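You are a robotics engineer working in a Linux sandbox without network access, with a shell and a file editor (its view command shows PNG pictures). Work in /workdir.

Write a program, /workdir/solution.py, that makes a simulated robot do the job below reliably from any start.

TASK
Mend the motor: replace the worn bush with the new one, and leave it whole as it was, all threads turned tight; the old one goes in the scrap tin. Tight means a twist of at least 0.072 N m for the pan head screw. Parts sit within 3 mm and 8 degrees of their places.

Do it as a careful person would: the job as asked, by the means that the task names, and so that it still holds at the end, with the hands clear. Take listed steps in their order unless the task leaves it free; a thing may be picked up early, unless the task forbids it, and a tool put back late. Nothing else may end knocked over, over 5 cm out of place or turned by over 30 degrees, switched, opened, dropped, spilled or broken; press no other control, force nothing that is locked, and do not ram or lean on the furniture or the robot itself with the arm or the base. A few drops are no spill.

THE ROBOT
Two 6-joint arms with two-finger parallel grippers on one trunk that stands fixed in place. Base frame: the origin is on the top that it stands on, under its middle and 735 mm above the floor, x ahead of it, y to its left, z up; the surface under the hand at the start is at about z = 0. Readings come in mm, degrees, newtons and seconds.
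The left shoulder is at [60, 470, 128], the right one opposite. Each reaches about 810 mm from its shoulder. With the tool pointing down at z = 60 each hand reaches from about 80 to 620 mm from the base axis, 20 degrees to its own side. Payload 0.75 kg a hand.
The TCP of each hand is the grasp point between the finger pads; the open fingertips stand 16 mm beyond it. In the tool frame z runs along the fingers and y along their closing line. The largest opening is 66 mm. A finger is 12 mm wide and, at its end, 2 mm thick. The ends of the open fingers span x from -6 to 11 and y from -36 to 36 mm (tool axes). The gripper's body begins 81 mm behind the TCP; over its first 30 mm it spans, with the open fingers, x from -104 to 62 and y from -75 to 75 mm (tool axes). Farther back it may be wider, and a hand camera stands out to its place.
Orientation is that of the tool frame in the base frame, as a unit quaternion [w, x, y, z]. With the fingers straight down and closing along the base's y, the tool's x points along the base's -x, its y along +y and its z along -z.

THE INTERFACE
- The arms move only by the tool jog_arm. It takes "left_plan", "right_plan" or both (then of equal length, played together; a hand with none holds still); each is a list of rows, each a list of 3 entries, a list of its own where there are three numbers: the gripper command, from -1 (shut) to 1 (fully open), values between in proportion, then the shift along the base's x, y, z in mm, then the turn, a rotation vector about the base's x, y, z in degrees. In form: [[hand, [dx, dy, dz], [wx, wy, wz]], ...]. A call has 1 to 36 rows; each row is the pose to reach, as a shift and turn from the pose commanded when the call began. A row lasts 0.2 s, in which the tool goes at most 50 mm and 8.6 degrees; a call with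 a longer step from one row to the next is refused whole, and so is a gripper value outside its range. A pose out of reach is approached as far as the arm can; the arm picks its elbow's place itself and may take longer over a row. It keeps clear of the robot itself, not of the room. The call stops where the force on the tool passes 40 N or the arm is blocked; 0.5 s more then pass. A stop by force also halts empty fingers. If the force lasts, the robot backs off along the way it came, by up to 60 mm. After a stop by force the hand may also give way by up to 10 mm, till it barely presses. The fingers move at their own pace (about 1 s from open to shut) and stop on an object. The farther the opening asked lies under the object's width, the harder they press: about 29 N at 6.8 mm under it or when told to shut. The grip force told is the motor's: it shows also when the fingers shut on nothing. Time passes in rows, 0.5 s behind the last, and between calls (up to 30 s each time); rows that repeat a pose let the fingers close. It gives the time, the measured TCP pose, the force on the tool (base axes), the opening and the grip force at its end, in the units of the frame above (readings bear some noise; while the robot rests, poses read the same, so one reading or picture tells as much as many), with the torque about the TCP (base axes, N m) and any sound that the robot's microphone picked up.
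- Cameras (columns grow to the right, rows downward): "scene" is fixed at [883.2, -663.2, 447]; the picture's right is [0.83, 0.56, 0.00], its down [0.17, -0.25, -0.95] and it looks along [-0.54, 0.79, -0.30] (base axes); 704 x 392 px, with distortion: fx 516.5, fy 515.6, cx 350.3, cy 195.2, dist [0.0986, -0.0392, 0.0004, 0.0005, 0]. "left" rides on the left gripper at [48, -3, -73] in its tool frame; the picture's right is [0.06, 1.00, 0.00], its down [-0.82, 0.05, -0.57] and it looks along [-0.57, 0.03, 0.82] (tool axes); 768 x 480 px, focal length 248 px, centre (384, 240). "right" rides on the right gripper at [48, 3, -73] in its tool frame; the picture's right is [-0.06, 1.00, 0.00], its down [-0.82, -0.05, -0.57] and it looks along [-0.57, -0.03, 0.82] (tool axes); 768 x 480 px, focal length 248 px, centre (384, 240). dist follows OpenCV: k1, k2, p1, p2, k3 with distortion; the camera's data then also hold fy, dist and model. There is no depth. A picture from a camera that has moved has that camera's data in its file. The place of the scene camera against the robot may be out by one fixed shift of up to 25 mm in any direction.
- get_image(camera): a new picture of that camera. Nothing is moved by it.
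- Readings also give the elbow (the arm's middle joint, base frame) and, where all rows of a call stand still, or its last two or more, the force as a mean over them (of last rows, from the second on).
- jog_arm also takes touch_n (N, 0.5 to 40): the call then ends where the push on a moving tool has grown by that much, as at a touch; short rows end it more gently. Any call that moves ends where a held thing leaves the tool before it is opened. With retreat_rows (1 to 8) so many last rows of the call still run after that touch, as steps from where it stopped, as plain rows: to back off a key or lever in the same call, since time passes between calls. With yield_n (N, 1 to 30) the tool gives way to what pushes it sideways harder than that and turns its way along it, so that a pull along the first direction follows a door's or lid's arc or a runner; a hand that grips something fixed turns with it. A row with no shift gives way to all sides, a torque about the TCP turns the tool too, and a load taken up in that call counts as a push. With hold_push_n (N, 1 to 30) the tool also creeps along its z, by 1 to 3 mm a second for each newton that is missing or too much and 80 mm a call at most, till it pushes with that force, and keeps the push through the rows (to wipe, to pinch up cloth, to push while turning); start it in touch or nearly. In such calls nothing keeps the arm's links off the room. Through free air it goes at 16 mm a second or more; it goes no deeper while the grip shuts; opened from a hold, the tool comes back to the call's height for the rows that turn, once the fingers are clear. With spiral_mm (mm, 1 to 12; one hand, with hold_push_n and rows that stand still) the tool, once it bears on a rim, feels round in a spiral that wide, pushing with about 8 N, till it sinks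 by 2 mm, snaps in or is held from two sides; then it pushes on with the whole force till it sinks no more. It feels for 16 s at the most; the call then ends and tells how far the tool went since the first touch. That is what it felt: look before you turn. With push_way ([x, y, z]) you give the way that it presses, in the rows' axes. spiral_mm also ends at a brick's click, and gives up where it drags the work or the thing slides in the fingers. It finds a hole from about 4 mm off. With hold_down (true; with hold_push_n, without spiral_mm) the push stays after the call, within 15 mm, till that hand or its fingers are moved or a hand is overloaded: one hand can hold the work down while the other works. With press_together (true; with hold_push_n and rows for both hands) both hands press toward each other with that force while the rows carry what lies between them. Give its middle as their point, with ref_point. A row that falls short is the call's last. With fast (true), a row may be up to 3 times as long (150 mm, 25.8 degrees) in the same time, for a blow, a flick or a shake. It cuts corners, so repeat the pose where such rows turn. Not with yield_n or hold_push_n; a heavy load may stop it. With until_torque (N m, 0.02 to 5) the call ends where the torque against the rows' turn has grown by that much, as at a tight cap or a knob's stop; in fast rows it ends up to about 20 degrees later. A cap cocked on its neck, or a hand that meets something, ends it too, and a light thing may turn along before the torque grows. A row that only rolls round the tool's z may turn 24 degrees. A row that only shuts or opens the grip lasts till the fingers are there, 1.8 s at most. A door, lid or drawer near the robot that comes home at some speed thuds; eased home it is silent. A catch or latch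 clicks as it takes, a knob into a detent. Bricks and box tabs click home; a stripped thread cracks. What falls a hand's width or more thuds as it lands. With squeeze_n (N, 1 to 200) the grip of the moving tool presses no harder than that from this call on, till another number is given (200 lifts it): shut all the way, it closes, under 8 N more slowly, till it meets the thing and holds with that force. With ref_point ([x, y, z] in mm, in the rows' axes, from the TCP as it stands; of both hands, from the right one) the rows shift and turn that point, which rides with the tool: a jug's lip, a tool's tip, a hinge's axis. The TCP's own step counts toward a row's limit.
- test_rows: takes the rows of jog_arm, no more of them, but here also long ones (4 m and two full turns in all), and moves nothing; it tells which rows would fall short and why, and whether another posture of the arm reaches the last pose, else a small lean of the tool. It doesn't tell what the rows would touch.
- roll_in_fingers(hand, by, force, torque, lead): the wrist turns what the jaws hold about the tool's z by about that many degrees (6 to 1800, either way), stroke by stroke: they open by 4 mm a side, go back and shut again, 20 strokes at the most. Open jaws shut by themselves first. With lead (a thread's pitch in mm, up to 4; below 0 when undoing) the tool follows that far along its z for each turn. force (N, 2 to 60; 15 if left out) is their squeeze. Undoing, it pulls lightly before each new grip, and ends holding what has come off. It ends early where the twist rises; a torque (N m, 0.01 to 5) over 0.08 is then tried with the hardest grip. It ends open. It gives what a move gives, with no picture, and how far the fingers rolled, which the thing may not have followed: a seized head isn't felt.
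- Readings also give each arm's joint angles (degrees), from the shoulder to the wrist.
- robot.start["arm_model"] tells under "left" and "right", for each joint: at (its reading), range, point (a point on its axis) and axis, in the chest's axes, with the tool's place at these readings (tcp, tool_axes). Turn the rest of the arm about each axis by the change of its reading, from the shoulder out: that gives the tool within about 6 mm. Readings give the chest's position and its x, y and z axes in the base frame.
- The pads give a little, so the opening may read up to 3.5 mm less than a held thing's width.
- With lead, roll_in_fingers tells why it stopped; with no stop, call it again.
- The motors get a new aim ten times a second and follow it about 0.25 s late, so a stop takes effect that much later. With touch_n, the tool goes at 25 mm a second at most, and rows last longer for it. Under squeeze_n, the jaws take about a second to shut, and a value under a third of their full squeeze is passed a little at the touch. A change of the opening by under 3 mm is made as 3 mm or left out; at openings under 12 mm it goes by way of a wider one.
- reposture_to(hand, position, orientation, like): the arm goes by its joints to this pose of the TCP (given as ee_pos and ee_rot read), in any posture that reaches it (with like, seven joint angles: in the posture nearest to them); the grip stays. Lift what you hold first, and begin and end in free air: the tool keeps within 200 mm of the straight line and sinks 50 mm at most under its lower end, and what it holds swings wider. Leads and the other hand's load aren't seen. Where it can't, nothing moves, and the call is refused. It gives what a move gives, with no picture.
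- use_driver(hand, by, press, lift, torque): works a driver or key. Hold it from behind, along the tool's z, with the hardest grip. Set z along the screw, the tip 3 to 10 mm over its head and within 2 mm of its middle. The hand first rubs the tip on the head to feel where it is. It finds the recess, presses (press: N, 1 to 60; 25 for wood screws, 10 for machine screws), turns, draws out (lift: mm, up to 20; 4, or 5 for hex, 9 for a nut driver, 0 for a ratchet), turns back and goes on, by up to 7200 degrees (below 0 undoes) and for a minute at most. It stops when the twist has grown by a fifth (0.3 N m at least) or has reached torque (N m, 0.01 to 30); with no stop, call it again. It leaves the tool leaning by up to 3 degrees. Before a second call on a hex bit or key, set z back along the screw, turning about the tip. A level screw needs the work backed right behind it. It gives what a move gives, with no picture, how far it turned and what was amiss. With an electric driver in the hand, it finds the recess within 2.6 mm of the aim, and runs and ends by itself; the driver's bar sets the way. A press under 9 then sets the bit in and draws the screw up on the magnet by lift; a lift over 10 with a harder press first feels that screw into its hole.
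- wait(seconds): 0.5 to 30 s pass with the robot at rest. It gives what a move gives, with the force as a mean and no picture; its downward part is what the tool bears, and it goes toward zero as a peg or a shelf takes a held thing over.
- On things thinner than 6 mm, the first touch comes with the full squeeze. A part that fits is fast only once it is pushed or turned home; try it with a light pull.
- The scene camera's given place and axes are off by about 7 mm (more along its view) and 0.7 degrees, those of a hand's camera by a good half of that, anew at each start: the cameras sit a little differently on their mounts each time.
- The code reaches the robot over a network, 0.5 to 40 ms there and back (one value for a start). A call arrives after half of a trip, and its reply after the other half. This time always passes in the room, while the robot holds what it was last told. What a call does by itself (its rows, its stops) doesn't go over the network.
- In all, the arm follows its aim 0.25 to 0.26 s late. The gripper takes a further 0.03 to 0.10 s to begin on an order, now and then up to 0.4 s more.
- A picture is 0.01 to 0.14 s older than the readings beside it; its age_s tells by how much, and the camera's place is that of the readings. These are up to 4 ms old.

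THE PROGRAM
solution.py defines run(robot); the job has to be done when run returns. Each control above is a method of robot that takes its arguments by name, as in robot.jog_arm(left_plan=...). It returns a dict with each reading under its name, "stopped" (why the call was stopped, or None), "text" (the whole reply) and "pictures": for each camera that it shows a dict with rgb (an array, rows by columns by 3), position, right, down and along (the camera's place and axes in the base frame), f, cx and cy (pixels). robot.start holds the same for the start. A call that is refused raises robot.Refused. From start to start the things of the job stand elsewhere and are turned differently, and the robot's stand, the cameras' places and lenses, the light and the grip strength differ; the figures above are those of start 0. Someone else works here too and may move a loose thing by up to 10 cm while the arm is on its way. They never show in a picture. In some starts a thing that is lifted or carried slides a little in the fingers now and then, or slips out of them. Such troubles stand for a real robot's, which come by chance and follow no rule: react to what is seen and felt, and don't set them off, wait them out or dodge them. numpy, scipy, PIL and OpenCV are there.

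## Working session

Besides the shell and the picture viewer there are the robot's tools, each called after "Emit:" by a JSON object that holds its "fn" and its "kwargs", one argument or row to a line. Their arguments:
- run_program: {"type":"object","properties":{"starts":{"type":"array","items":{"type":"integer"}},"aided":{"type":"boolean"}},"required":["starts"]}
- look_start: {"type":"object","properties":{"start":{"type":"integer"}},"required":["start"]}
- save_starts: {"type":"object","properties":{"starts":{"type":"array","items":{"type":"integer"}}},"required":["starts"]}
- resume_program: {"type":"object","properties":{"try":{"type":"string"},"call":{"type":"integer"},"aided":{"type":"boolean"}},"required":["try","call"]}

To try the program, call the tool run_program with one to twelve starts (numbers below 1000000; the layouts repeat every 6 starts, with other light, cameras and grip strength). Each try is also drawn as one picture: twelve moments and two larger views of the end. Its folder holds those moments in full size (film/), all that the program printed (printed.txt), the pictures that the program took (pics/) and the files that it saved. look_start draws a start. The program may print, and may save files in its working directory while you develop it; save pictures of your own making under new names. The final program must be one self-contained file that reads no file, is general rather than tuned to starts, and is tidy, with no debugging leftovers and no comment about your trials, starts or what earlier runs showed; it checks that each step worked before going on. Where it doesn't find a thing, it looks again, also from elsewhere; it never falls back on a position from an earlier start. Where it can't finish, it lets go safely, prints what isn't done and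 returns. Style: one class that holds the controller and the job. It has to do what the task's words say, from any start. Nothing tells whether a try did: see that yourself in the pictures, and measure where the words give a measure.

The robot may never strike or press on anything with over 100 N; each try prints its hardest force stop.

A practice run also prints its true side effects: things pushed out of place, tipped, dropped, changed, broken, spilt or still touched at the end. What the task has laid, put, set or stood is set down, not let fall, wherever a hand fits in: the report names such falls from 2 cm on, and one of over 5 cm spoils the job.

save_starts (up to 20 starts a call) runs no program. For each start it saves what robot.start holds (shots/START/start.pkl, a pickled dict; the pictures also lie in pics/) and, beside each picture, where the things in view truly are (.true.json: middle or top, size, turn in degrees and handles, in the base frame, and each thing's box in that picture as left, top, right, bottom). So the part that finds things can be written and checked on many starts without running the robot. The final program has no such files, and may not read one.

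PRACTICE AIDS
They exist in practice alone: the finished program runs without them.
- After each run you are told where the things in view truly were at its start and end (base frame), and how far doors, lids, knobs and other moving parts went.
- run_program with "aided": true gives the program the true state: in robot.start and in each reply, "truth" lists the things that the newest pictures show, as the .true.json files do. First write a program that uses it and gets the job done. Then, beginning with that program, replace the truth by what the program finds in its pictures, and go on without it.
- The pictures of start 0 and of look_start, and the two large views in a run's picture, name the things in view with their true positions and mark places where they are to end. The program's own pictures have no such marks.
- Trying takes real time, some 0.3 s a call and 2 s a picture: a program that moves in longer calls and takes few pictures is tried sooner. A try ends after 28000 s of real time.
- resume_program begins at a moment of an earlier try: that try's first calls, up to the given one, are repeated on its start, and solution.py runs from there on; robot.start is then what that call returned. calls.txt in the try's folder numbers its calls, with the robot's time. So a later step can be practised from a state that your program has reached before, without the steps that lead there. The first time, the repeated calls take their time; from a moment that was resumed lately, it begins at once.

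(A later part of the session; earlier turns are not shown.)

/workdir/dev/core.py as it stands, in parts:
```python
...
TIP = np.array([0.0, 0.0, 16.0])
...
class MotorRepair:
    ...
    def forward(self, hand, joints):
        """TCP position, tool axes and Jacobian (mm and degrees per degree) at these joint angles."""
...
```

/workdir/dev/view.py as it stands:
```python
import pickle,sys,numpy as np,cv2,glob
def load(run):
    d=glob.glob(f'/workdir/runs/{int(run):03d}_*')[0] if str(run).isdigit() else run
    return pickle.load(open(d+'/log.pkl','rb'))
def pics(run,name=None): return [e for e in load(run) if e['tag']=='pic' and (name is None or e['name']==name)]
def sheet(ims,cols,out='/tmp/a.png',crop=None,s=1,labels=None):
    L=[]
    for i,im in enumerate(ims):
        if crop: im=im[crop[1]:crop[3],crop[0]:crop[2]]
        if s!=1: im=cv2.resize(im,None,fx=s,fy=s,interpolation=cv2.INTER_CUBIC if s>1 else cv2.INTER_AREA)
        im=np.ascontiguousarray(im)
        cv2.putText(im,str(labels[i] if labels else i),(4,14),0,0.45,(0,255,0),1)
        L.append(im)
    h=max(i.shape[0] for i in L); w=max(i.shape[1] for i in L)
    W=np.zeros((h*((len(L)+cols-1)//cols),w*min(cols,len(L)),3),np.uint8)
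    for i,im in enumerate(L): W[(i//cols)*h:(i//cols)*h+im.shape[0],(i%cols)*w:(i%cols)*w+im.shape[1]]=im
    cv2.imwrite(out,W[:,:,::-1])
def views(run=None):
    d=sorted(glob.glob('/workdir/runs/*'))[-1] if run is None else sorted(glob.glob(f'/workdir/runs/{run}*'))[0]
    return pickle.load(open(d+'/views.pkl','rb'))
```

Emit:
{"fn": "run_program", "kwargs": {
  "starts": [8,12,18,25,39,33,1,22,4,35,14,29],
  "aided": true
}}

```text
start 8: the program ran to its end; ended at 1130 s after 591 calls; force stops 0; side effects: none; picture: runs/056_start8/film.png
truly, at the start (base frame, mm): new bush middle [480.0, 100.0, 22.0], turned 90.0 degrees; oil slinger middle [430.0, -50.0, 114.0], turned 90.0 degrees; vented end cap middle [430.0, -50.0, 104.0], turned 90.0 degrees; bush retainer middle [430.0, -50.0, 95.0], turned 90.0 degrees; pan head screw middle [405.0, -75.0, 110.0], turned 90.0 degrees; pan head screw middle [455.0, -75.0, 110.0], turned 90.0 degrees; pan head screw middle [455.0, -25.0, 110.0], turned 90.0 degrees; scrap tin top [390.0, 250.0, 16.0], turned 90.0 degrees; motor leaflet middle [175.0, -35.0, 133.0], turned 88.0 degrees; customer motor middle [415.0, -50.0, 87.0], turned 90.0 degrees; scrap tin middle [390.0, 250.0, 23.0], turned 90.0 degrees; motor service board middle [460.0, -50.0, 19.0], turned 90.0 degrees; service screwdriver middle [560.0, 240.0, 27.0], turned -90.0 degrees
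truly, at the end (base frame, mm): new bush middle [480.0, 100.0, 22.0], turned 90.0 degrees; oil felt ring middle [430.0, -50.0, 104.0], turned 88.0 degrees; oil slinger middle [374.0, -201.0, 16.0], turned 81.0 degrees; vented end cap middle [480.0, -279.0, 42.0], turned 67.0 degrees; bush retainer middle [428.0, -47.0, 125.0], turned 101.0 degrees; pan head screw middle [466.0, -246.0, 48.0], turned 122.0 degrees; pan head screw middle [447.0, -293.0, 48.0], turned 165.0 degrees; pan head screw middle [513.0, -266.0, 48.0], turned -140.0 degrees; worn bush middle [430.0, -50.0, 90.0], turned 89.0 degrees; scrap tin top [390.0, 250.0, 16.0], turned 90.0 degrees; customer motor middle [415.0, -50.0, 87.0], turned 91.0 degrees; motor service board middle [460.0, -50.0, 19.0], turned 90.0 degrees; scrap tin middle [390.0, 250.0, 23.0], turned 90.0 degrees; motor leaflet middle [175.0, -35.0, 133.0], turned 88.0 degrees; service screwdriver middle [560.0, 240.0, 27.0], turned -90.0 degrees

start 12: the program ran to its end; ended at 2779 s after 1585 calls; force stops 0; side effects: none; picture: runs/056_start12/film.png
truly, at the start (base frame, mm): new bush middle [480.0, 100.0, 22.0], turned 90.0 degrees; vented end cap middle [430.0, -50.0, 104.0], turned 90.0 degrees; pan head screw middle [405.0, -25.0, 110.0], turned 90.0 degrees; pan head screw middle [405.0, -75.0, 110.0], turned 90.0 degrees; pan head screw middle [455.0, -75.0, 110.0], turned 90.0 degrees; pan head screw middle [455.0, -25.0, 110.0], turned 90.0 degrees; scrap tin top [390.0, 250.0, 16.0], turned 90.0 degrees; motor leaflet middle [170.0, -113.0, 133.0], turned 88.0 degrees; customer motor middle [415.0, -50.0, 87.0], turned 90.0 degrees; scrap tin middle [390.0, 250.0, 23.0],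 turned 90.0 degrees; motor service board middle [460.0, -50.0, 19.0], turned 90.0 degrees; service screwdriver middle [560.0, 240.0, 27.0], turned -90.0 degrees
truly, at the end (base frame, mm): vented end cap middle [428.0, -49.0, 103.0], turned 90.0 degrees; pan head screw middle [402.0, -23.0, 110.0], turned 106.0 degrees; pan head screw middle [402.0, -74.0, 110.0], turned 123.0 degrees; pan head screw middle [453.0, -74.0, 110.0], turned -141.0 degrees; pan head screw middle [452.0, -23.0, 110.0], turned 116.0 degrees; worn bush middle [391.0, 250.0, 26.0], turned 126.0 degrees; scrap tin top [390.0, 250.0, 16.0], turned 90.0 degrees; scrap tin middle [390.0, 250.0, 23.0], turned 90.0 degrees; service screwdriver middle [560.0, 240.0, 27.0], turned -90.0 degrees; customer motor middle [412.0, -49.0, 87.0], turned 90.0 degrees; motor leaflet middle [170.0, -113.0, 133.0], turned 88.0 degrees; motor service board middle [460.0, -50.0, 19.0], turned 90.0 degrees

start 18: the program ran to its end; ended at 2400 s after 1368 calls; force stops 0; side effects: none; picture: runs/056_start18/film.png
truly, at the start (base frame, mm): new bush middle [480.0, 100.0, 22.0], turned 90.0 degrees; oil slinger middle [430.0, -50.0, 114.0], turned 90.0 degrees; vented end cap middle [430.0, -50.0, 104.0], turned 90.0 degrees; bush retainer middle [430.0, -50.0, 95.0], turned 90.0 degrees; pan head screw middle [405.0, -24.0, 110.0], turned 90.0 degrees; pan head screw middle [405.0, -75.0, 110.0], turned 90.0 degrees; pan head screw middle [455.0, -75.0, 110.0], turned 90.0 degrees; pan head screw middle [455.0, -24.0, 110.0], turned 90.0 degrees; scrap tin top [390.0, 250.0, 16.0], turned 90.0 degrees; motor leaflet middle [170.0, -113.0, 133.0], turned 88.0 degrees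; scrap tin middle [390.0, 250.0, 23.0], turned 90.0 degrees; customer motor middle [415.0, -50.0, 87.0], turned 90.0 degrees; service screwdriver middle [560.0, 240.0, 27.0], turned -90.0 degrees; motor service board middle [460.0, -50.0, 19.0], turned 90.0 degrees
truly, at the end (base frame, mm): oil slinger middle [426.0, -49.0, 114.0], turned 86.0 degrees; vented end cap middle [428.0, -49.0, 103.0], turned 90.0 degrees; pan head screw middle [401.0, -24.0, 110.0], turned 27.0 degrees; pan head screw middle [401.0, -75.0, 110.0], turned 100.0 degrees; pan head screw middle [452.0, -74.0, 110.0], turned 82.0 degrees; pan head screw middle [452.0, -24.0, 110.0], turned 140.0 degrees; worn bush middle [391.0, 250.0, 26.0], turned 121.0 degrees; scrap tin top [390.0, 250.0, 16.0], turned 90.0 degrees; scrap tin middle [390.0, 250.0, 23.0], turned 90.0 degrees; service screwdriver middle [560.0, 240.0, 27.0], turned -90.0 degrees; customer motor middle [412.0, -49.0, 87.0], turned 90.0 degrees; motor leaflet middle [170.0, -113.0, 133.0], turned 88.0 degrees; motor service board middle [460.0, -50.0, 19.0], turned 90.0 degrees

start 25: the program ran to its end; ended at 1079 s after 580 calls; force stops 0; side effects: none; picture: runs/056_start25/film.png
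truly, at the start (base frame, mm): new bush middle [480.0, 100.0, 22.0], turned 90.0 degrees; oil slinger middle [430.0, -50.0, 114.0], turned 90.0 degrees; vented end cap middle [430.0, -50.0, 104.0], turned 90.0 degrees; bush retainer middle [430.0, -50.0, 95.0], turned 90.0 degrees; pan head screw middle [405.0, -24.0, 110.0], turned 90.0 degrees; pan head screw middle [405.0, -75.0, 110.0], turned 90.0 degrees; pan head screw middle [455.0, -75.0, 110.0], turned 90.0 degrees; pan head screw middle [455.0, -24.0, 110.0], turned 90.0 degrees; scrap tin top [390.0, 250.0, 16.0], turned 90.0 degrees; customer motor middle [415.0, -50.0, 87.0], turned 90.0 degrees; motor leaflet middle [164.0, -117.0, 133.0], turned 90.0 degrees; scrap tin middle [390.0, 250.0, 23.0], turned 90.0 degrees; motor service board middle [460.0, -50.0, 19.0], turned 90.0 degrees; service screwdriver middle [560.0, 240.0, 27.0], turned -90.0 degrees
truly, at the end (base frame, mm): new bush middle [480.0, 100.0, 22.0], turned 90.0 degrees; oil felt ring middle [429.0, -50.0, 104.0], turned 103.0 degrees; oil slinger middle [372.0, -199.0, 16.0], turned 76.0 degrees; vented end cap middle [477.0, -277.0, 42.0], turned 70.0 degrees; bush retainer middle [428.0, -51.0, 146.0], turned 109.0 degrees; pan head screw middle [461.0, -244.0, 48.0], turned -180.0 degrees; pan head screw middle [445.0, -292.0, 48.0], turned 147.0 degrees; pan head screw middle [511.0, -262.0, 48.0], turned -180.0 degrees; worn bush middle [430.0, -50.0, 90.0], turned 88.0 degrees; scrap tin top [390.0, 250.0, 16.0], turned 90.0 degrees; customer motor middle [415.0, -49.0, 87.0], turned 90.0 degrees; motor service board middle [460.0, -50.0, 19.0], turned 90.0 degrees; scrap tin middle [390.0, 250.0, 23.0], turned 90.0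 degrees; service screwdriver middle [560.0, 240.0, 27.0], turned -90.0 degrees; motor leaflet middle [164.0, -117.0, 133.0], turned 90.0 degrees

start 39: the program ran to its end; ended at 2405 s after 1364 calls; force stops 0; side effects: none; picture: runs/056_start39/film.png
truly, at the start (base frame, mm): new bush middle [480.0, 100.0, 22.0], turned 90.0 degrees; oil slinger middle [430.0, -50.0, 114.0], turned 90.0 degrees; vented end cap middle [430.0, -50.0, 104.0], turned 90.0 degrees; bush retainer middle [430.0, -50.0, 95.0], turned 90.0 degrees; pan head screw middle [405.0, -24.0, 110.0], turned 90.0 degrees; pan head screw middle [405.0, -75.0, 110.0], turned 90.0 degrees; pan head screw middle [455.0, -75.0, 110.0], turned 90.0 degrees; pan head screw middle [455.0, -24.0, 110.0], turned 90.0 degrees; scrap tin top [390.0, 250.0, 16.0], turned 90.0 degrees; motor leaflet middle [180.0, -73.0, 133.0], turned 88.0 degrees; customer motor middle [415.0, -50.0, 87.0], turned 90.0 degrees; scrap tin middle [390.0, 250.0, 23.0], turned 90.0 degrees; motor service board middle [460.0, -50.0, 19.0], turned 90.0 degrees; service screwdriver middle [560.0, 240.0, 27.0], turned -90.0 degrees
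truly, at the end (base frame, mm): oil slinger middle [427.0, -49.0, 114.0], turned 83.0 degrees; vented end cap middle [428.0, -50.0, 103.0], turned 91.0 degrees; pan head screw middle [401.0, -24.0, 110.0], turned 124.0 degrees; pan head screw middle [402.0, -75.0, 110.0], turned 82.0 degrees; pan head screw middle [453.0, -74.0, 110.0], turned 98.0 degrees; pan head screw middle [452.0, -23.0, 110.0], turned -17.0 degrees; worn bush middle [392.0, 249.0, 26.0], turned 124.0 degrees; scrap tin top [390.0, 250.0, 16.0], turned 90.0 degrees; scrap tin middle [390.0, 250.0, 23.0], turned 90.0 degrees; service screwdriver middle [560.0, 240.0, 27.0], turned -90.0 degrees; customer motor middle [412.0, -49.0, 87.0], turned 91.0 degrees; motor leaflet middle [180.0, -73.0, 133.0], turned 88.0 degrees; motor service board middle [460.0, -50.0, 19.0], turned 90.0 degrees

start 33: the program ran to its end; ended at 1153 s after 651 calls; force stops 0; side effects: none; picture: runs/056_start33/film.png
truly, at the start (base frame, mm): new bush middle [480.0, 100.0, 22.0], turned 90.0 degrees; oil slinger middle [430.0, -50.0, 114.0], turned 90.0 degrees; vented end cap middle [430.0, -50.0, 104.0], turned 90.0 degrees; bush retainer middle [430.0, -50.0, 95.0], turned 90.0 degrees; pan head screw middle [405.0, -25.0, 110.0], turned 90.0 degrees; pan head screw middle [405.0, -75.0, 110.0], turned 90.0 degrees; pan head screw middle [455.0, -75.0, 110.0], turned 90.0 degrees; pan head screw middle [455.0, -25.0, 110.0], turned 90.0 degrees; scrap tin top [390.0, 250.0, 16.0], turned 90.0 degrees; motor leaflet middle [180.0, -73.0, 133.0], turned 88.0 degrees; customer motor middle [415.0, -50.0, 87.0], turned 90.0 degrees; motor service board middle [460.0, -50.0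, 19.0], turned 90.0 degrees; scrap tin middle [390.0, 250.0, 23.0], turned 90.0 degrees; service screwdriver middle [560.0, 240.0, 27.0], turned -90.0 degrees
truly, at the end (base frame, mm): new bush middle [480.0, 100.0, 22.0], turned 90.0 degrees; oil felt ring middle [430.0, -51.0, 104.0], turned 110.0 degrees; oil slinger middle [371.0, -202.0, 16.0], turned 75.0 degrees; vented end cap middle [477.0, -281.0, 42.0], turned 71.0 degrees; bush retainer middle [428.0, -52.0, 148.0], turned 126.0 degrees; pan head screw middle [463.0, -249.0, 48.0], turned -105.0 degrees; pan head screw middle [445.0, -297.0, 48.0], turned 171.0 degrees; pan head screw middle [494.0, -314.0, 48.0], turned 45.0 degrees; pan head screw middle [511.0, -265.0, 48.0], turned 52.0 degrees; worn bush middle [430.0, -50.0, 90.0], turned 88.0 degrees; scrap tin top [390.0, 250.0, 16.0], turned 90.0 degrees; customer motor middle [415.0, -50.0, 87.0], turned 90.0 degrees; motor service board middle [460.0, -50.0, 19.0], turned 90.0 degrees; scrap tin middle [390.0, 250.0, 23.0], turned 90.0 degrees; motor leaflet middle [180.0, -73.0, 133.0], turned 88.0 degrees; service screwdriver middle [560.0, 240.0, 27.0], turned -90.0 degrees

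start 1: the program ran to its end; ended at 2652 s after 1474 calls; force stops 0; side effects: none; picture: runs/056_start1/film.png
truly, at the start (base frame, mm): new bush middle [480.0, 100.0, 22.0], turned 90.0 degrees; vented end cap middle [430.0, -50.0, 104.0], turned 90.0 degrees; pan head screw middle [405.0, -25.0, 110.0], turned 90.0 degrees; pan head screw middle [405.0, -75.0, 110.0], turned 90.0 degrees; pan head screw middle [455.0, -75.0, 110.0], turned 90.0 degrees; pan head screw middle [455.0, -25.0, 110.0], turned 90.0 degrees; scrap tin top [390.0, 250.0, 16.0], turned 90.0 degrees; motor leaflet middle [164.0, -117.0, 133.0], turned 90.0 degrees; customer motor middle [415.0, -50.0, 87.0], turned 90.0 degrees; scrap tin middle [390.0, 250.0, 23.0], turned 90.0 degrees; motor service board middle [460.0, -50.0, 19.0], turned 90.0 degrees; service screwdriver middle [560.0, 240.0, 27.0], turned -90.0 degrees
truly, at the end (base frame, mm): vented end cap middle [426.0, -51.0, 103.0], turned 90.0 degrees; pan head screw middle [401.0, -25.0, 110.0], turned 13.0 degrees; pan head screw middle [401.0, -76.0, 110.0], turned 76.0 degrees; pan head screw middle [452.0, -76.0, 110.0], turned 127.0 degrees; pan head screw middle [452.0, -25.0, 110.0], turned -42.0 degrees; worn bush middle [391.0, 249.0, 26.0], turned 118.0 degrees; scrap tin top [390.0, 249.0, 16.0], turned 90.0 degrees; scrap tin middle [390.0, 249.0, 23.0], turned 90.0 degrees; service screwdriver middle [560.0, 239.0, 27.0], turned -90.0 degrees; customer motor middle [411.0, -50.0, 87.0], turned 90.0 degrees; motor leaflet middle [164.0, -117.0, 133.0], turned 90.0 degrees; motor service board middle [460.0, -51.0, 19.0], turned 90.0 degrees

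start 22: the program ran to its end; ended at 2430 s after 1409 calls; force stops 0; side effects: none; picture: runs/056_start22/film.png
truly, at the start (base frame, mm): new bush middle [480.0, 100.0, 22.0], turned 90.0 degrees; oil slinger middle [430.0, -50.0, 114.0], turned 90.0 degrees; vented end cap middle [430.0, -50.0, 104.0], turned 90.0 degrees; pan head screw middle [405.0, -24.0, 110.0], turned 90.0 degrees; pan head screw middle [405.0, -75.0, 110.0], turned 90.0 degrees; pan head screw middle [455.0, -75.0, 110.0], turned 90.0 degrees; pan head screw middle [455.0, -24.0, 110.0], turned 90.0 degrees; scrap tin top [390.0, 250.0, 16.0], turned 90.0 degrees; motor leaflet middle [167.0, -18.0, 133.0], turned 88.0 degrees; scrap tin middle [390.0, 250.0, 23.0], turned 90.0 degrees; customer motor middle [415.0, -50.0, 87.0], turned 90.0 degrees; service screwdriver middle [560.0, 240.0, 27.0], turned -90.0 degrees; motor service board middle [460.0, -50.0, 19.0], turned 90.0 degrees
truly, at the end (base frame, mm): oil slinger middle [427.0, -48.0, 114.0], turned 89.0 degrees; vented end cap middle [428.0, -49.0, 103.0], turned 90.0 degrees; bush retainer middle [427.0, -49.0, 95.0], turned 81.0 degrees; pan head screw middle [402.0, -24.0, 110.0], turned 51.0 degrees; pan head screw middle [402.0, -74.0, 110.0], turned 128.0 degrees; pan head screw middle [453.0, -74.0, 110.0], turned 106.0 degrees; pan head screw middle [453.0, -23.0, 110.0], turned -87.0 degrees; worn bush middle [389.0, 248.0, 26.0], turned 117.0 degrees; scrap tin top [390.0, 250.0, 16.0], turned 90.0 degrees; scrap tin middle [390.0, 250.0, 23.0], turned 90.0 degrees; service screwdriver middle [560.0, 240.0, 27.0], turned -90.0 degrees; customer motor middle [412.0, -49.0,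 87.0], turned 90.0 degrees; motor service board middle [460.0, -50.0, 19.0], turned 90.0 degrees; motor leaflet middle [167.0, -18.0, 133.0], turned 88.0 degrees

start 4: the program ran to its end; ended at 2465 s after 1409 calls; force stops 0; side effects: none; picture: runs/056_start4/film.png
truly, at the start (base frame, mm): new bush middle [480.0, 100.0, 22.0], turned 90.0 degrees; vented end cap middle [430.0, -50.0, 104.0], turned 90.0 degrees; bush retainer middle [430.0, -50.0, 95.0], turned 90.0 degrees; pan head screw middle [405.0, -24.0, 110.0], turned 90.0 degrees; pan head screw middle [405.0, -75.0, 110.0], turned 90.0 degrees; pan head screw middle [455.0, -75.0, 110.0], turned 90.0 degrees; pan head screw middle [455.0, -24.0, 110.0], turned 90.0 degrees; scrap tin top [390.0, 250.0, 16.0], turned 90.0 degrees; motor leaflet middle [167.0, -18.0, 133.0], turned 88.0 degrees; scrap tin middle [390.0, 250.0, 23.0], turned 90.0 degrees; customer motor middle [415.0, -50.0, 87.0], turned 90.0 degrees; motor service board middle [460.0, -50.0, 19.0], turned 90.0 degrees; service screwdriver middle [560.0, 240.0, 27.0], turned -90.0 degrees
truly, at the end (base frame, mm): vented end cap middle [428.0, -49.0, 103.0], turned 90.0 degrees; pan head screw middle [402.0, -23.0, 110.0], turned 117.0 degrees; pan head screw middle [403.0, -74.0, 110.0], turned 129.0 degrees; pan head screw middle [453.0, -74.0, 110.0], turned 171.0 degrees; pan head screw middle [453.0, -23.0, 110.0], turned -2.0 degrees; worn bush middle [391.0, 250.0, 26.0], turned 109.0 degrees; scrap tin top [391.0, 250.0, 16.0], turned 90.0 degrees; scrap tin middle [391.0, 250.0, 23.0], turned 90.0 degrees; service screwdriver middle [561.0, 240.0, 27.0], turned -90.0 degrees; customer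 motor middle [413.0, -49.0, 87.0], turned 90.0 degrees; motor service board middle [461.0, -50.0, 19.0], turned 90.0 degrees; motor leaflet middle [167.0, -18.0, 133.0], turned 88.0 degrees

start 35: the program ran to its end; ended at 2530 s after 1364 calls; force stops 0; side effects: none; picture: runs/056_start35/film.png
truly, at the start (base frame, mm): new bush middle [480.0, 100.0, 22.0], turned 90.0 degrees; oil slinger middle [430.0, -50.0, 114.0], turned 90.0 degrees; vented end cap middle [430.0, -50.0, 104.0], turned 90.0 degrees; bush retainer middle [430.0, -50.0, 95.0], turned 90.0 degrees; pan head screw middle [405.0, -24.0, 110.0], turned 90.0 degrees; pan head screw middle [405.0, -75.0, 110.0], turned 90.0 degrees; pan head screw middle [455.0, -75.0, 110.0], turned 90.0 degrees; pan head screw middle [455.0, -24.0, 110.0], turned 90.0 degrees; scrap tin top [390.0, 250.0, 16.0], turned 90.0 degrees; motor leaflet middle [173.0, -116.0, 133.0], turned 89.0 degrees; scrap tin middle [390.0, 250.0, 23.0], turned 90.0 degrees; customer motor middle [415.0, -50.0, 87.0], turned 90.0 degrees; motor service board middle [460.0, -50.0, 19.0], turned 90.0 degrees; service screwdriver middle [560.0, 240.0, 27.0], turned -90.0 degrees
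truly, at the end (base frame, mm): oil slinger middle [428.0, -49.0, 114.0], turned 87.0 degrees; vented end cap middle [429.0, -49.0, 103.0], turned 90.0 degrees; pan head screw middle [403.0, -23.0, 110.0], turned 13.0 degrees; pan head screw middle [403.0, -74.0, 110.0], turned 147.0 degrees; pan head screw middle [454.0, -74.0, 110.0], turned 90.0 degrees; pan head screw middle [454.0, -23.0, 110.0], turned 136.0 degrees; worn bush middle [391.0, 249.0, 26.0], turned 122.0 degrees; scrap tin top [390.0, 250.0, 16.0], turned 90.0 degrees; scrap tin middle [390.0, 250.0, 23.0], turned 90.0 degrees; service screwdriver middle [560.0, 240.0, 27.0], turned -90.0 degrees; customer motor middle [413.0, -49.0, 87.0], turned 90.0 degrees; motor leaflet middle [173.0, -116.0, 133.0], turned 89.0 degrees; motor service board middle [460.0, -50.0, 19.0], turned 90.0 degrees

start 14: the program ran to its end; ended at 1145 s after 612 calls; force stops 0; side effects: mo retainer on the floor; picture: runs/056_start14/film.png
truly, at the start (base frame, mm): new bush middle [480.0, 100.0, 22.0], turned 90.0 degrees; vented end cap middle [430.0, -50.0, 104.0], turned 90.0 degrees; pan head screw middle [405.0, -75.0, 110.0], turned 90.0 degrees; pan head screw middle [455.0, -75.0, 110.0], turned 90.0 degrees; pan head screw middle [455.0, -25.0, 110.0], turned 90.0 degrees; scrap tin top [390.0, 250.0, 16.0], turned 90.0 degrees; motor leaflet middle [175.0, -35.0, 133.0], turned 88.0 degrees; customer motor middle [415.0, -50.0, 87.0], turned 90.0 degrees; scrap tin middle [390.0, 250.0, 23.0], turned 90.0 degrees; motor service board middle [460.0, -50.0, 19.0], turned 90.0 degrees; service screwdriver middle [560.0, 240.0, 27.0], turned -90.0 degrees
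truly, at the end (base frame, mm): new bush middle [480.0, 100.0, 22.0], turned 90.0 degrees; oil felt ring middle [429.0, -49.0, 104.0], turned 85.0 degrees; oil slinger middle [372.0, -200.0, 16.0], turned 79.0 degrees; vented end cap middle [480.0, -280.0, 42.0], turned 68.0 degrees; pan head screw middle [466.0, -247.0, 48.0], turned 106.0 degrees; pan head screw middle [447.0, -294.0, 48.0], turned 114.0 degrees; pan head screw middle [513.0, -266.0, 48.0], turned -32.0 degrees; worn bush middle [429.0, -49.0, 90.0], turned 85.0 degrees; scrap tin top [390.0, 250.0, 16.0], turned 90.0 degrees; customer motor middle [414.0, -49.0, 87.0], turned 91.0 degrees; motor service board middle [460.0, -50.0, 19.0], turned 90.0 degrees; scrap tin middle [390.0, 250.0, 23.0], turned 90.0 degrees; motor leaflet middle [175.0, -35.0, 133.0], turned 88.0 degrees; service screwdriver middle [560.0, 240.0, 27.0], turned -90.0 degrees

start 29: the program ran to its end; ended at 2815 s after 1654 calls; force stops 0; side effects: none; picture: runs/056_start29/film.png
truly, at the start (base frame, mm): new bush middle [480.0, 100.0, 22.0], turned 90.0 degrees; oil slinger middle [430.0, -50.0, 114.0], turned 90.0 degrees; vented end cap middle [430.0, -50.0, 104.0], turned 90.0 degrees; bush retainer middle [430.0, -50.0, 95.0], turned 90.0 degrees; pan head screw middle [405.0, -75.0, 110.0], turned 90.0 degrees; pan head screw middle [455.0, -75.0, 110.0], turned 90.0 degrees; pan head screw middle [455.0, -24.0, 110.0], turned 90.0 degrees; scrap tin top [390.0, 250.0, 16.0], turned 90.0 degrees; motor leaflet middle [173.0, -116.0, 133.0], turned 89.0 degrees; customer motor middle [415.0, -50.0, 87.0], turned 90.0 degrees; motor service board middle [460.0, -50.0, 19.0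], turned 90.0 degrees; scrap tin middle [390.0, 250.0, 23.0], turned 90.0 degrees; service screwdriver middle [560.0, 240.0, 27.0], turned -90.0 degrees
truly, at the end (base frame, mm): vented end cap middle [430.0, -49.0, 103.0], turned 91.0 degrees; pan head screw middle [404.0, -23.0, 110.0], turned 142.0 degrees; pan head screw middle [404.0, -74.0, 110.0], turned 140.0 degrees; pan head screw middle [455.0, -74.0, 110.0], turned 139.0 degrees; pan head screw middle [454.0, -23.0, 110.0], turned 136.0 degrees; worn bush middle [389.0, 250.0, 26.0], turned 120.0 degrees; scrap tin top [390.0, 250.0, 16.0], turned 90.0 degrees; scrap tin middle [390.0, 250.0, 23.0], turned 90.0 degrees; service screwdriver middle [560.0, 240.0, 27.0], turned -90.0 degrees; customer motor middle [414.0, -49.0, 87.0], turned 91.0 degrees; motor leaflet middle [173.0, -116.0, 133.0], turned 89.0 degrees; motor service board middle [460.0, -50.0, 19.0], turned 90.0 degrees
```

```bash
cd /workdir; for s in 8 25 33 14; do echo "=== $s"; grep -v "] view" runs/056_start$s/log.txt | sed -n '/CHECKPOINT off0/,$p' | cut -c1-230 | grep -v "^ " | head -40; done
```

```text
=== 8
[500 1025s] CHECKPOINT off0 call 500
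[500 1025s] TRUTH [('new bush', [480.0, 100.0, 22.0], 0), (' slinger', [374.0, -201.0, 16.0], 0), ('retainer', [429.0, -49.0, 95.0], 0), ('er motor', [414.0, -50.0, 87.0], 0)]
[506 1031s] posts 3 [-0.18 -0.04  0.05] [-0.04 -0.09 -0.    0.03  0.04  0.06]
[508 1034s] settled 0 [ 0.81  0.67  0.02  0.28 -0.07 -0.19]
[517 1043s] settled 8 [ 0.25 -0.81 -2.47 -0.14 -0.24 -0.02]
[520 1045s] took bush retainer [ 9.6  0.  30.8] [ 8.63 -0.21 31.11] 0.8 27.9 33.0
[521 1049s] HEARD  pop pop
[521 1049s] LOST on shaft bush retainer
[527 1056s] posts 3 [ 0.29 -0.01 -0.06] [ 0.06 -0.06 -0.06  0.01  0.    0.05]
[530 1060s] settled 1 [-1.36 -0.    1.22 -0.13 -0.18 -0.05]
[539 1068s] settled 8 [-0.39 -0.77 -3.33  0.94 -0.16 -0.04]
[542 1071s] took bush retainer [ 8.16  0.   30.01] [ 5.64  0.01 30.78] 0.85 27.8 33.0
[543 1074s] LOST on shaft bush retainer
[549 1081s] posts 3 [ 0.04 -0.02  0.02] [ 0.03 -0.13 -0.02 -0.01 -0.01  0.14]
[552 1085s] settled 1 [-0.61 -0.1  -1.45 -0.13  0.1   0.1 ]
[561 1094s] settled 8 [-0.19 -0.83 -2.87  0.35 -0.34  0.03]
[564 1096s] took bush retainer [ 8.02 -0.   29.58] [ 5.54 -0.24 30.36] 0.82 27.6 32.5
[565 1100s] LOST on shaft bush retainer
[571 1106s] posts 3 [0.17 0.22 0.14] [ 0.02 -0.04 -0.06  0.02  0.04  0.02]
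[576 1112s] settled 3 [-0.79 -0.15 -2.14 -0.57  0.69  0.05]
[585 1121s] settled 8 [-0.83 -1.36 -3.23  1.06 -0.97  0.04]
[588 1123s] took bush retainer [ 9.24  0.   30.68] [ 6.89 -0.35 31.38] 0.78 27.6 33.1
[589 1127s] LOST on shaft bush retainer
[591 1130s] Traceback (most recent call last):
<run_path>.Unfinished: the bush retainer does not come off the shaft

[591 1130s] real 1199.55
=== 25
[491 984s] CHECKPOINT off0 call 491
[491 984s] TRUTH [('new bush', [480.0, 100.0, 22.0], 0), (' slinger', [372.0, -199.0, 16.0], 0), ('retainer', [429.0, -49.0, 95.0], 0), ('er motor', [414.0, -49.0, 87.0], 0)]
[497 990s] posts 3 [-0.11 -0.14 -0.13] [ 0.01 -0.03 -0.02  0.02  0.01  0.02]
[499 993s] settled 0 [-1.08 -0.09 -1.7  -0.23  0.4  -0.34]
[508 1002s] settled 8 [-0.23 -0.6  -2.3   0.16 -0.28 -0.13]
[511 1004s] took bush retainer [ 9.51  0.   30.78] [ 8.01 -0.23 31.27] 0.87 27.9 32.9
[512 1008s] HEARD  pop pop
[512 1008s] LOST on shaft bush retainer
[518 1012s] posts 3 [0.3  0.17 0.18] [ 0.02 -0.05 -0.1   0.06  0.08 -0.01]
[521 1016s] settled 1 [-1.16 -0.14 -0.29 -0.4   0.12 -0.08]
[530 1025s] settled 8 [-0.6  -1.12 -3.65  0.31 -0.32 -0.1 ]
[533 1027s] took bush retainer [ 7.62  0.   29.76] [ 7.83 -0.09 29.7 ] 0.35 25.6 33.3
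[534 1031s] LOST on shaft bush retainer
[540 1035s] posts 3 [ 0.09  0.04 -0.07] [ 0.   -0.07  0.01 -0.   -0.01  0.07]
[543 1039s] settled 1 [ 0.52  0.64  0.95  0.13 -0.3  -0.08]
[552 1048s] settled 8 [-0.21 -0.65 -2.85 -0.04 -0.36 -0.03]
[555 1050s] took bush retainer [ 7.41  0.   28.55] [ 4.42 -0.21 29.5 ] 0.82 27.9 32.2
[556 1054s] LOST on shaft bush retainer
[562 1059s] posts 3 [ 0.01 -0.25 -0.16] [ 0.04 -0.07 -0.06  0.04  0.02  0.04]
[565 1063s] settled 1 [ 1.4   0.91  1.77  0.33 -0.08  0.05]
[574 1072s] settled 8 [-0.16 -0.53 -2.07  0.32 -0.45 -0.06]
[577 1073s] took bush retainer [ 7.24  0.   28.86] [ 4.52 -0.2  29.71] 0.8 27.7 32.7
[578 1077s] LOST on shaft bush retainer
[580 1079s] Traceback (most recent call last):
<run_path>.Unfinished: the bush retainer does not come off the shaft

[580 1079s] real 1162.45
=== 33
[568 1063s] CHECKPOINT off0 call 568
[568 1063s] TRUTH [('new bush', [480.0, 100.0, 22.0], 0), (' slinger', [371.0, -202.0, 16.0], 0), ('retainer', [429.0, -50.0, 95.0], 0), ('er motor', [414.0, -50.0, 87.0], 0)]
[574 1069s] posts 3 [ 0.25 -0.08 -0.14] [-0.03 -0.08 -0.06  0.1   0.08 -0.02]
[576 1072s] settled 0 [ 0.39  1.85  1.06  0.04  0.01 -0.32]
[585 1080s] settled 8 [ 0.31 -1.46 -2.3   0.01 -0.65 -0.21]
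[588 1082s] took bush retainer [ 9.08 -0.   30.62] [ 7.43 -0.37 31.14] 0.82 28.1 28.7
[589 1086s] HEARD  pop pop
[589 1086s] LOST on shaft bush retainer
[595 1091s] posts 3 [ 0.13 -0.09  0.06] [-0.01 -0.06 -0.08  0.09  0.1  -0.03]
[599 1096s] settled 2 [-1.8  -0.45  0.05 -0.54  0.42  0.13]
[608 1105s] settled 8 [ 0.22 -1.37 -2.73 -0.11 -0.56  0.07]
[611 1107s] took bush retainer [ 6.31  0.   29.53] [ 7.16  0.28 29.27] 0.6 29.2 29.4
[612 1111s] LOST on shaft bush retainer
[618 1116s] posts 3 [-0.01  0.37  0.1 ] [-0.03 -0.09 -0.12  0.13  0.15 -0.04]
[625 1124s] settled 5 [-0.63 -0.63  0.88 -0.25  0.33 -0.04]
[634 1133s] settled 8 [ 0.41  0.98  3.23 -0.65  0.02  0.04]
[637 1135s] took bush retainer [ 7.06 -0.   27.26] [ 6.92  0.63 27.31] 0.42 25.2 28.8
[638 1139s] LOST on shaft bush retainer
[644 1144s] posts 3 [ 0.32 -0.4  -0.11] [-0.01 -0.1  -0.12  0.14  0.13 -0.03]
[646 1147s] settled 0 [-1.53  0.74  2.88  0.2  -0.14  0.49]
[648 1150s] settled 1 [ 0.26 -0.35 -0.69  0.15 -0.55 -0.36]
[649 1151s] GRASP MISSED 28.8 20.2
[651 1153s] Traceback (most recent call last):
<run_path>.Unfinished: the bush retainer does not come off the shaft

[651 1153s] real 1312.67
=== 14
[526 1050s] CHECKPOINT off0 call 526
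[526 1050s] TRUTH [('new bush', [480.0, 100.0, 22.0], 0), (' slinger', [372.0, -200.0, 16.0], 0), ('retainer', [428.0, -49.0, 95.0], 0), ('er motor', [413.0, -50.0, 87.0], 0)]
[532 1056s] posts 3 [ 0.1  -0.05 -0.1 ] [-0.08  0.03  0.06  0.02  0.01 -0.05]
[534 1059s] settled 0 [ 1.1  -0.24 -0.71 -0.06  0.21 -0.2 ]
[543 1068s] settled 8 [ 0.21  0.08 -2.15  0.25  0.06 -0.09]
[546 1070s] took bush retainer [ 6.94  0.   30.69] [ 5.78 -0.06 31.06] 0.89 27.9 29.1
[547 1074s] HEARD  pop pop
[547 1074s] LOST on shaft bush retainer
[553 1080s] posts 3 [ 0.13  0.12 -0.14] [ 0.01  0.02 -0.03  0.03  0.02 -0.05]
[556 1084s] settled 1 [-0.3   0.27 -0.08 -0.24  0.24  0.24]
[565 1093s] settled 8 [-0.66 -0.76 -2.79  0.82 -0.57 -0.02]
[568 1095s] took bush retainer [ 8.14 -0.   31.26] [ 6.   -0.14 31.91] 0.73 27.8 28.5
[569 1099s] LOST on shaft bush retainer
[575 1106s] posts 3 [-0.04 -0.04  0.06] [-0.01 -0.01 -0.08  0.07  0.08 -0.07]
[578 1109s] settled 1 [-0.03  0.02 -0.8  -0.32  0.49  0.04]
[587 1118s] settled 8 [-0.42 -0.61 -2.64  0.4  -0.32 -0.05]
[590 1120s] took bush retainer [ 8.23 -0.   28.63] [ 7.52 -0.11 28.85] 0.44 24.3 29.0
[591 1124s] LOST on shaft bush retainer
[592 1126s] HEARD  thud thud
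[593 1127s] HEARD  thud, thud, thud, thud thud, thud, thud, thud
[597 1130s] posts 3 [ 0.24 -0.09  0.16] [-0.06 -0.02  0.08 -0.04 -0.02  0.06]
[600 1133s] settled 1 [-1.66 -0.22  1.19 -0.03  0.42  0.01]
[609 1142s] settled 8 [-0.41 -1.21 -2.51  1.08 -1.05  0.01]
[610 1143s] GRASP MISSED 28.8 16.5
[612 1145s] Traceback (most recent call last):
<run_path>.Unfinished: the bush retainer does not come off the shaft

[612 1145s] real 1301.97
```

```bash
cd /workdir && for s in 12 18 39 1 22 4 35 29; do echo "=== $s"; grep -v "] view" runs/056_start$s/log.txt | sed -n '/CHECKPOINT off0/,/CHECKPOINT off1/p' | cut -c1-200 | grep -E "took|HEARD|STOP|LOST|set down"; done
```

```text
=== 12
[521 999s] took bush retainer [ 8.3  -0.   31.24] [ 7.44 -0.2  31.5 ] 0.75 28.1 28.1
[522 1003s] HEARD  pop pop
[522 1003s] LOST on shaft bush retainer
[543 1024s] took bush retainer [ 6.21 -0.   25.83] [ 2.96 -0.28 26.88] 0.76 27.8 28.4
[548 1035s] set down bush retainer [ 1.44 -1.22 -2.02] [-5.0, -1.6, 12.9]
=== 18
[531 1018s] took bush retainer [11.24  0.   30.84] [10.73 -0.22 31.  ] 0.82 27.9 32.7
[532 1022s] HEARD  pop pop
[536 1029s] set down bush retainer [-0.86 -0.08 -0.17] [-5.8, -4.6, 13.7]
=== 39
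[537 1020s] took bush retainer [ 8.59 -0.   30.94] [ 7.16 -0.1  31.38] 0.8 27.9 29.8
[538 1024s] HEARD  pop pop
[542 1032s] set down bush retainer [-0.95 -0.3  -0.77] [-6.3, -4.9, 15.3]
=== 1
[646 1244s] took bush retainer [ 8.49 -0.   31.06] [ 7.2  -0.04 31.45] 0.8 28.0 31.7
[647 1248s] HEARD  pop pop
[647 1248s] LOST on shaft bush retainer
[668 1268s] took bush retainer [ 6.29  0.   26.99] [ 6.24  0.03 27.  ] 0.31 28.0 32.0
[673 1280s] set down bush retainer [ 0.24  0.69 -1.79] [-4.2, -1.9, 9.5]
=== 22
[516 1000s] took bush retainer [ 8.46  0.   31.15] [ 7.38 -0.16 31.49] 0.75 28.1 27.7
[517 1004s] HEARD  pop pop
[517 1004s] LOST on shaft bush retainer
[531 1018s] took bush retainer [ 6.87  0.   28.93] [ 3.8  -0.1  29.94] 0.78 28.1 27.8
[535 1028s] set down bush retainer [-0.5  -0.71 -2.44] [-4.9, -1.3, 7.8]
=== 4
[535 1026s] took bush retainer [ 8.17 -0.   31.64] [ 7.  -0.2 32. ] 0.76 28.1 33.0
[536 1030s] HEARD  pop pop
[540 1037s] set down bush retainer [-1.37 -0.25 -1.29] [-7.0, -5.9, 15.8]
=== 35
[527 1044s] took bush retainer [ 8.3  -0.   31.43] [ 7.71 -0.16 31.61] 0.76 28.1 32.8
[528 1048s] HEARD  pop pop
[532 1056s] set down bush retainer [-0.86  1.67 -0.42] [-4.9, -4.3, 14.0]
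=== 29
[582 1109s] took bush retainer [ 8.84  0.   31.08] [ 7.65  0.26 31.44] 0.84 28.0 33.5
[583 1112s] HEARD  pop pop
[587 1120s] set down bush retainer [ 1.86 -0.88 -1.32] [-5.2, -3.8, 14.0]
```

```bash
cd /workdir && cat dev/an11.py | head -30; cat > dev/an30.py <<'EOF'
import sys,pickle,numpy as np
sys.path.insert(0,'dev')
import core
from core import *
np.set_printoptions(precision=2,suppress=True,linewidth=200)
def load(run,ck='cal'):
    rec,chain=pickle.load(open(f'runs/{run}/rec.pkl','rb'))
    m=MotorRepair.__new__(MotorRepair); m.chain=chain
    import re
    class U(pickle.Unpickler):
        def find_class(s,mod,name):
            if mod=='<run_path>': return getattr(core,name)
            return super().find_class(mod,name)
    st=U(open(f'runs/{run}/ck_{ck}.pkl','rb')).load(); m.__dict__.update(st)
    return m,rec
def tip(m,hand,q,pt=TIP):
    p,R,_=m.forward(hand,q+m.errors[hand][:6]); return p+R@pt
if __name__=='__main__':
    m,rec=load(sys.argv[1]); a,b=int(sys.argv[2]),int(sys.argv[3])
    for r in rec:
        if a<=r['n']<=b:
            h=r['hand']; print(r['n'],h[0],len(r['aims']),'tip',tip(m,h,r['q']),'aimtip',tip(m,h,r['aims'][-1]),'lead',r['aims'][-1]-r['q'],'F',r['F'],'gap',r['gap'],'' if r['ok'] else 'STOP')
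EOF
python3 dev/an30.py 056_start8 506 545; python3 dev/an30.py 056_start18 518 534
```

```text
import sys; sys.path.insert(0,'/workdir/dev')
from view import *
from core import *
np.set_printoptions(precision=2,suppress=True,linewidth=200)
class Off(MotorRepair):
    def __init__(s): pass
    def log(s,*a):
        if s.v or not a[0].startswith('  '): print(*[round(float(x),2) if isinstance(x,(float,np.floating)) else x for x in a])
m=Off(); m.v=False
def F(v): return dict(v,rgb=v['rgb'].astype(np.float32))
def draw(v,ring,foot,axis=UP,S=3,h=42):
    px,_=ring_outline(v,ring,foot,axis); c=np.clip(px.mean(0).round().astype(int),h,[768-h,480-h])
    im=cv2.resize(v['rgb'][c[1]-h:c[1]+h,c[0]-h:c[0]+h].astype(np.uint8),None,fx=S,fy=S,interpolation=cv2.INTER_CUBIC)
    for p in px: cv2.circle(im,tuple(((p-c+h+.5)*S-.5).round().astype(int).tolist()),1,(0,255,0),-1)
    return im
if __name__=='__main__':
  V=views('027')
  for i in (0,1,4,6,10,12,16,18,22,24,25):
    m.motor=V[i]['motor'].copy(); print(i,end=' '); ok=m.sight_posts(F(V[i])); print('   ',ok,m.motor)
  for i,ring,p in ((5,SLINGER,(350,-190,12)),(11,RETAINER,(345,-250,12)),(17,FELT,(340,-310,12)),(23,WORN_BUSH,(345,70,12)),(0,SLINGER,(427,-48,110)),(6,RETAINER,(427,-48,80)),(12,FELT,(427,-48,100)),(18,WORN_BUSH,(427,-48,80)),(24,NEW_BUSH,(480,100,12))):
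    m.find_ring(F(V[i]),ring,np.array(p,float),3 if p[2]>20 else 20)
507 r 1 tip [434.85 -47.71 176.49] aimtip [437.72 -48.05 184.52] lead [-0.23 -0.38 -0.68 -0.04  0.04 -0.27] F [0.4, 1.5, 2.3] gap 43.9 
508 r 6 tip [435.94 -45.34 106.89] aimtip [436.68 -42.29 112.73] lead [ 0.2  -0.31 -0.37 -0.15 -0.3   0.4 ] F [0.6, 1.2, 1.5] gap 43.9 
509 r 4 tip [436.6  -43.9   96.93] aimtip [436.04 -41.   100.24] lead [ 0.14 -0.08 -0.4   0.3  -0.    0.29] F [0.4, -1.4, 8.4] gap 43.4 
510 r 2 tip [436.64 -43.82  96.79] aimtip [440.8  -41.29 111.89] lead [-0.15 -0.91 -0.94  0.02 -0.05 -0.02] F [-1.7, -0.9, -2.2] gap 43.4 
511 r 2 tip [436.6  -43.87  96.8 ] aimtip [440.69 -41.66 111.29] lead [-0.18 -0.84 -0.97  0.05  0.07 -0.02] F [0.0, -0.2, -0.4] gap 43.4 
512 r 2 tip [436.62 -43.86  96.82] aimtip [441.02 -41.59 110.64] lead [-0.16 -0.74 -1.   -0.06  0.03  0.  ] F [-0.3, 0.1, 1.1] gap 43.4 
513 r 2 tip [436.68 -43.69  96.94] aimtip [441.09 -41.65 109.91] lead [-0.19 -0.65 -1.03 -0.02  0.1   0.07] F [-2.5, -1.7, 2.1] gap 43.4 
514 r 2 tip [436.6  -43.84  96.89] aimtip [440.93 -42.04 109.13] lead [-0.22 -0.71 -0.79  0.05 -0.12 -0.01] F [-2.3, -2.0, 1.5] gap 43.4 
515 r 2 tip [436.69 -43.85  96.92] aimtip [441.42 -41.8  108.8 ] lead [-0.23 -0.59 -0.92  0.05 -0.11 -0.01] F [-3.0, -2.7, 2.9] gap 43.4 
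516 r 2 tip [436.5  -43.87  96.87] aimtip [441.3  -42.2  108.19] lead [-0.23 -0.57 -0.87 -0.04 -0.1  -0.  ] F [-1.3, -1.7, 0.9] gap 43.4 
517 r 2 tip [436.51 -43.87  96.9 ] aimtip [441.63 -42.04 107.71] lead [-0.27 -0.48 -0.93  0.04 -0.14 -0.04] F [-3.1, -2.8, 0.3] gap 43.4 
518 r 1 tip [437.52 -43.19  97.06] aimtip [441.63 -42.04 107.71] lead [-0.25 -0.48 -0.96  0.05  0.24 -0.04] F [0.4, 0.7, 3.7] gap 27.9 
521 r 16 tip [438.17 -42.95 178.62] aimtip [442.33 -41.98 191.02] lead [-0.14 -0.36 -1.4  -0.27  0.08  0.01] F [-3.7, -4.0, -2.1] gap 27.9 
522 r 1 tip [437.13 -43.48 178.37] aimtip [442.33 -41.98 191.02] lead [-0.18 -0.35 -1.4  -0.28 -0.23  0.02] F [-1.3, -1.6, -0.7] gap 41.9 
523 r 3 tip [438.8  -42.73 200.18] aimtip [438.81 -38.99 212.12] lead [ 0.36 -0.04 -1.94 -0.31  0.51  0.28] F [-4.1, -6.2, -3.0] gap 41.9 
524 r 1 tip [437.84 -43.27 200.15] aimtip [438.81 -38.99 212.12] lead [ 0.33 -0.1  -1.78 -0.32  0.09  0.31] F [-1.2, -1.9, -0.6] gap 44.9 
525 r 1 tip [435.42 -46.45 182.74] aimtip [432.74 -45.44 203.06] lead [ 0.28 -2.02  0.01 -0.01 -0.37 -0.36] F [4.2, 4.8, 1.4] gap 44.9 
528 r 1 tip [434.65 -46.95 181.92] aimtip [432.74 -45.44 203.06] lead [ 0.25 -1.67 -0.75 -0.01  0.14 -0.37] F [4.1, 5.6, 1.3] gap 44.9 
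529 r 7 tip [437.61 -44.2  100.93] aimtip [442.53 -47.44 102.78] lead [-0.47 -0.28  0.23 -0.33 -0.49 -0.07] F [-2.1, 1.1, 6.9] gap 44.5 
530 r 2 tip [438.4  -44.69 105.7 ] aimtip [442.02 -43.69 121.38] lead [-0.24 -1.02 -0.91  0.1   0.27 -0.05] F [0.6, 0.7, -0.1] gap 44.9 
531 r 3 tip [437.42 -43.7   97.98] aimtip [437.18 -43.11  92.68] lead [ 0.05  0.58 -0.04  0.02 -0.12  0.1 ] F [-2.1, -2.2, 13.4] gap 43.9 
532 r 2 tip [437.5  -43.71  97.98] aimtip [441.8  -43.71 109.01] lead [-0.26 -0.69 -0.66 -0.2   0.1   0.05] F [-0.9, -0.2, 0.3] gap 43.9 
533 r 2 tip [437.55 -43.66  98.  ] aimtip [441.69 -43.97 108.03] lead [-0.26 -0.62 -0.63 -0.21  0.15  0.07] F [0.5, 1.4, 3.4] gap 43.9 
534 r 2 tip [437.5  -43.79  97.97] aimtip [441.6  -44.21 107.06] lead [-0.27 -0.61 -0.46 -0.19 -0.03  0.09] F [0.0, 2.2, 3.2] gap 43.9 
535 r 2 tip [437.46 -43.85  97.97] aimtip [441.67 -44.26 106.4 ] lead [-0.3  -0.45 -0.64 -0.13  0.15  0.03] F [0.0, -0.2, 3.0] gap 43.9 
536 r 2 tip [437.44 -43.84  97.91] aimtip [441.48 -44.36 105.45] lead [-0.27 -0.54 -0.3  -0.21 -0.2   0.1 ] F [-1.0, 1.3, 4.4] gap 43.9 
537 r 2 tip [437.41 -43.85  97.83] aimtip [441.82 -44.32 105.12] lead [-0.3  -0.62 -0.08 -0.18 -0.55  0.12] F [-1.1, -0.3, 5.2] gap 43.9 
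538 r 2 tip [437.44 -43.9   97.75] aimtip [442.12 -44.15 105.19] lead [-0.29 -0.58 -0.15 -0.23 -0.55  0.12] F [-3.2, -4.1, 2.9] gap 43.9 
539 r 2 tip [437.43 -43.9   97.72] aimtip [442.22 -43.79 105.14] lead [-0.29 -0.41 -0.49 -0.19 -0.27  0.14] F [-3.5, -4.0, 3.2] gap 43.9 
540 r 1 tip [437.4  -43.87  95.78] aimtip [442.22 -43.79 105.14] lead [-0.32 -0.61 -0.47 -0.11 -0.25  0.15] F [-2.8, -2.3, 0.7] gap 27.8 
543 r 16 tip [437.89 -45.37 172.45] aimtip [441.77 -44.5  184.92] lead [-0.23 -0.33 -1.51 -0.02  0.27 -0.33] F [-4.2, -5.0, -2.1] gap 27.8 
544 r 1 tip [437.41 -45.82 172.18] aimtip [441.77 -44.5  184.92] lead [-0.23 -0.36 -1.47 -0.04  0.05 -0.33] F [-0.8, -2.2, -0.6] gap 41.7 
545 r 3 tip [442.86 -47.43 189.33] aimtip [446.04 -47.25 201.15] lead [-0.39 -0.04 -1.99  0.43  0.75 -0.48] F [-4.3, -5.4, -2.6] gap 41.7 
518 r 6 tip [433.49 -47.79 105.79] aimtip [436.37 -47.36 110.66] lead [-0.26 -0.48  0.1   0.2  -0.7   0.01] F [0.6, 1.1, 2.0] gap 43.9 
519 r 2 tip [431.83 -46.44 105.42] aimtip [435.47 -43.42 124.5 ] lead [-0.02 -1.26 -1.05 -0.17  0.02  0.02] F [-1.0, -0.3, -1.5] gap 43.9 
520 r 3 tip [431.83 -45.56  97.88] aimtip [431.91 -42.7  118.19] lead [ 0.3  -1.93 -0.16 -0.33 -0.24  0.25] F [4.3, 4.4, 1.3] gap 43.9 
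521 r 2 tip [431.01 -46.02  98.31] aimtip [435.3  -43.04 112.3 ] lead [-0.14 -0.96 -0.59  0.03 -0.58 -0.09] F [-2.5, -3.7, -0.6] gap 43.9 
522 r 2 tip [431.85 -45.28  97.8 ] aimtip [435.59 -42.89 111.9 ] lead [-0.17 -0.97 -0.65  0.13 -0.27 -0.18] F [-1.4, -2.9, -0.7] gap 43.5 
523 r 2 tip [431.87 -45.27  97.69] aimtip [435.74 -42.99 111.58] lead [-0.14 -0.97 -0.61  0.   -0.32 -0.2 ] F [-2.6, -2.6, 1.4] gap 43.5 
524 r 2 tip [432.1  -44.99  97.69] aimtip [435.88 -42.87 111.4 ] lead [-0.17 -0.95 -0.62  0.08 -0.27 -0.17] F [-1.2, -1.0, 3.8] gap 43.3 
525 r 2 tip [432.28 -44.81  98.47] aimtip [435.98 -42.85 111.2 ] lead [-0.18 -0.97 -0.4   0.11 -0.49 -0.2 ] F [-3.6, -3.4, -0.1] gap 43.9 
526 r 2 tip [432.56 -44.56  98.06] aimtip [436.25 -42.79 111.19] lead [-0.17 -0.93 -0.56  0.03 -0.25 -0.17] F [-2.2, -1.9, -1.3] gap 43.5 
527 r 2 tip [432.37 -44.74  97.94] aimtip [435.88 -43.29 110.56] lead [-0.19 -0.82 -0.72  0.07  0.03 -0.21] F [-0.9, -1.5, -1.3] gap 43.5 
528 r 2 tip [431.92 -45.47  97.4 ] aimtip [435.94 -43.31 109.97] lead [-0.2  -0.88 -0.52  0.12 -0.45 -0.18] F [-3.9, -2.2, -0.4] gap 43.3 
529 r 1 tip [433.5  -44.    97.53] aimtip [435.94 -43.31 109.97] lead [-0.14 -0.88 -0.64  0.01  0.29 -0.15] F [2.1, 3.5, 1.5] gap 27.9 
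532 r 15 tip [434.67 -42.96 183.26] aimtip [438.23 -41.14 195.94] lead [-0.14 -0.17 -1.78 -0.03  0.35  0.16] F [-3.8, -5.4, -2.0] gap 27.9 
533 r 1 tip [435.92 -41.4  189.82] aimtip [439.47 -39.76 201.92] lead [-0.13 -0.11 -1.79 -0.08  0.33  0.21] F [-4.6, -5.4, -3.1] gap 27.9 
534 r 13 tip [ 390.55 -261.44  193.25] aimtip [ 390.82 -263.3   203.37] lead [-0.23 -1.21 -0.32 -0.06  0.16 -0.34] F [2.2, 2.6, 0.9] gap 27.9 
```

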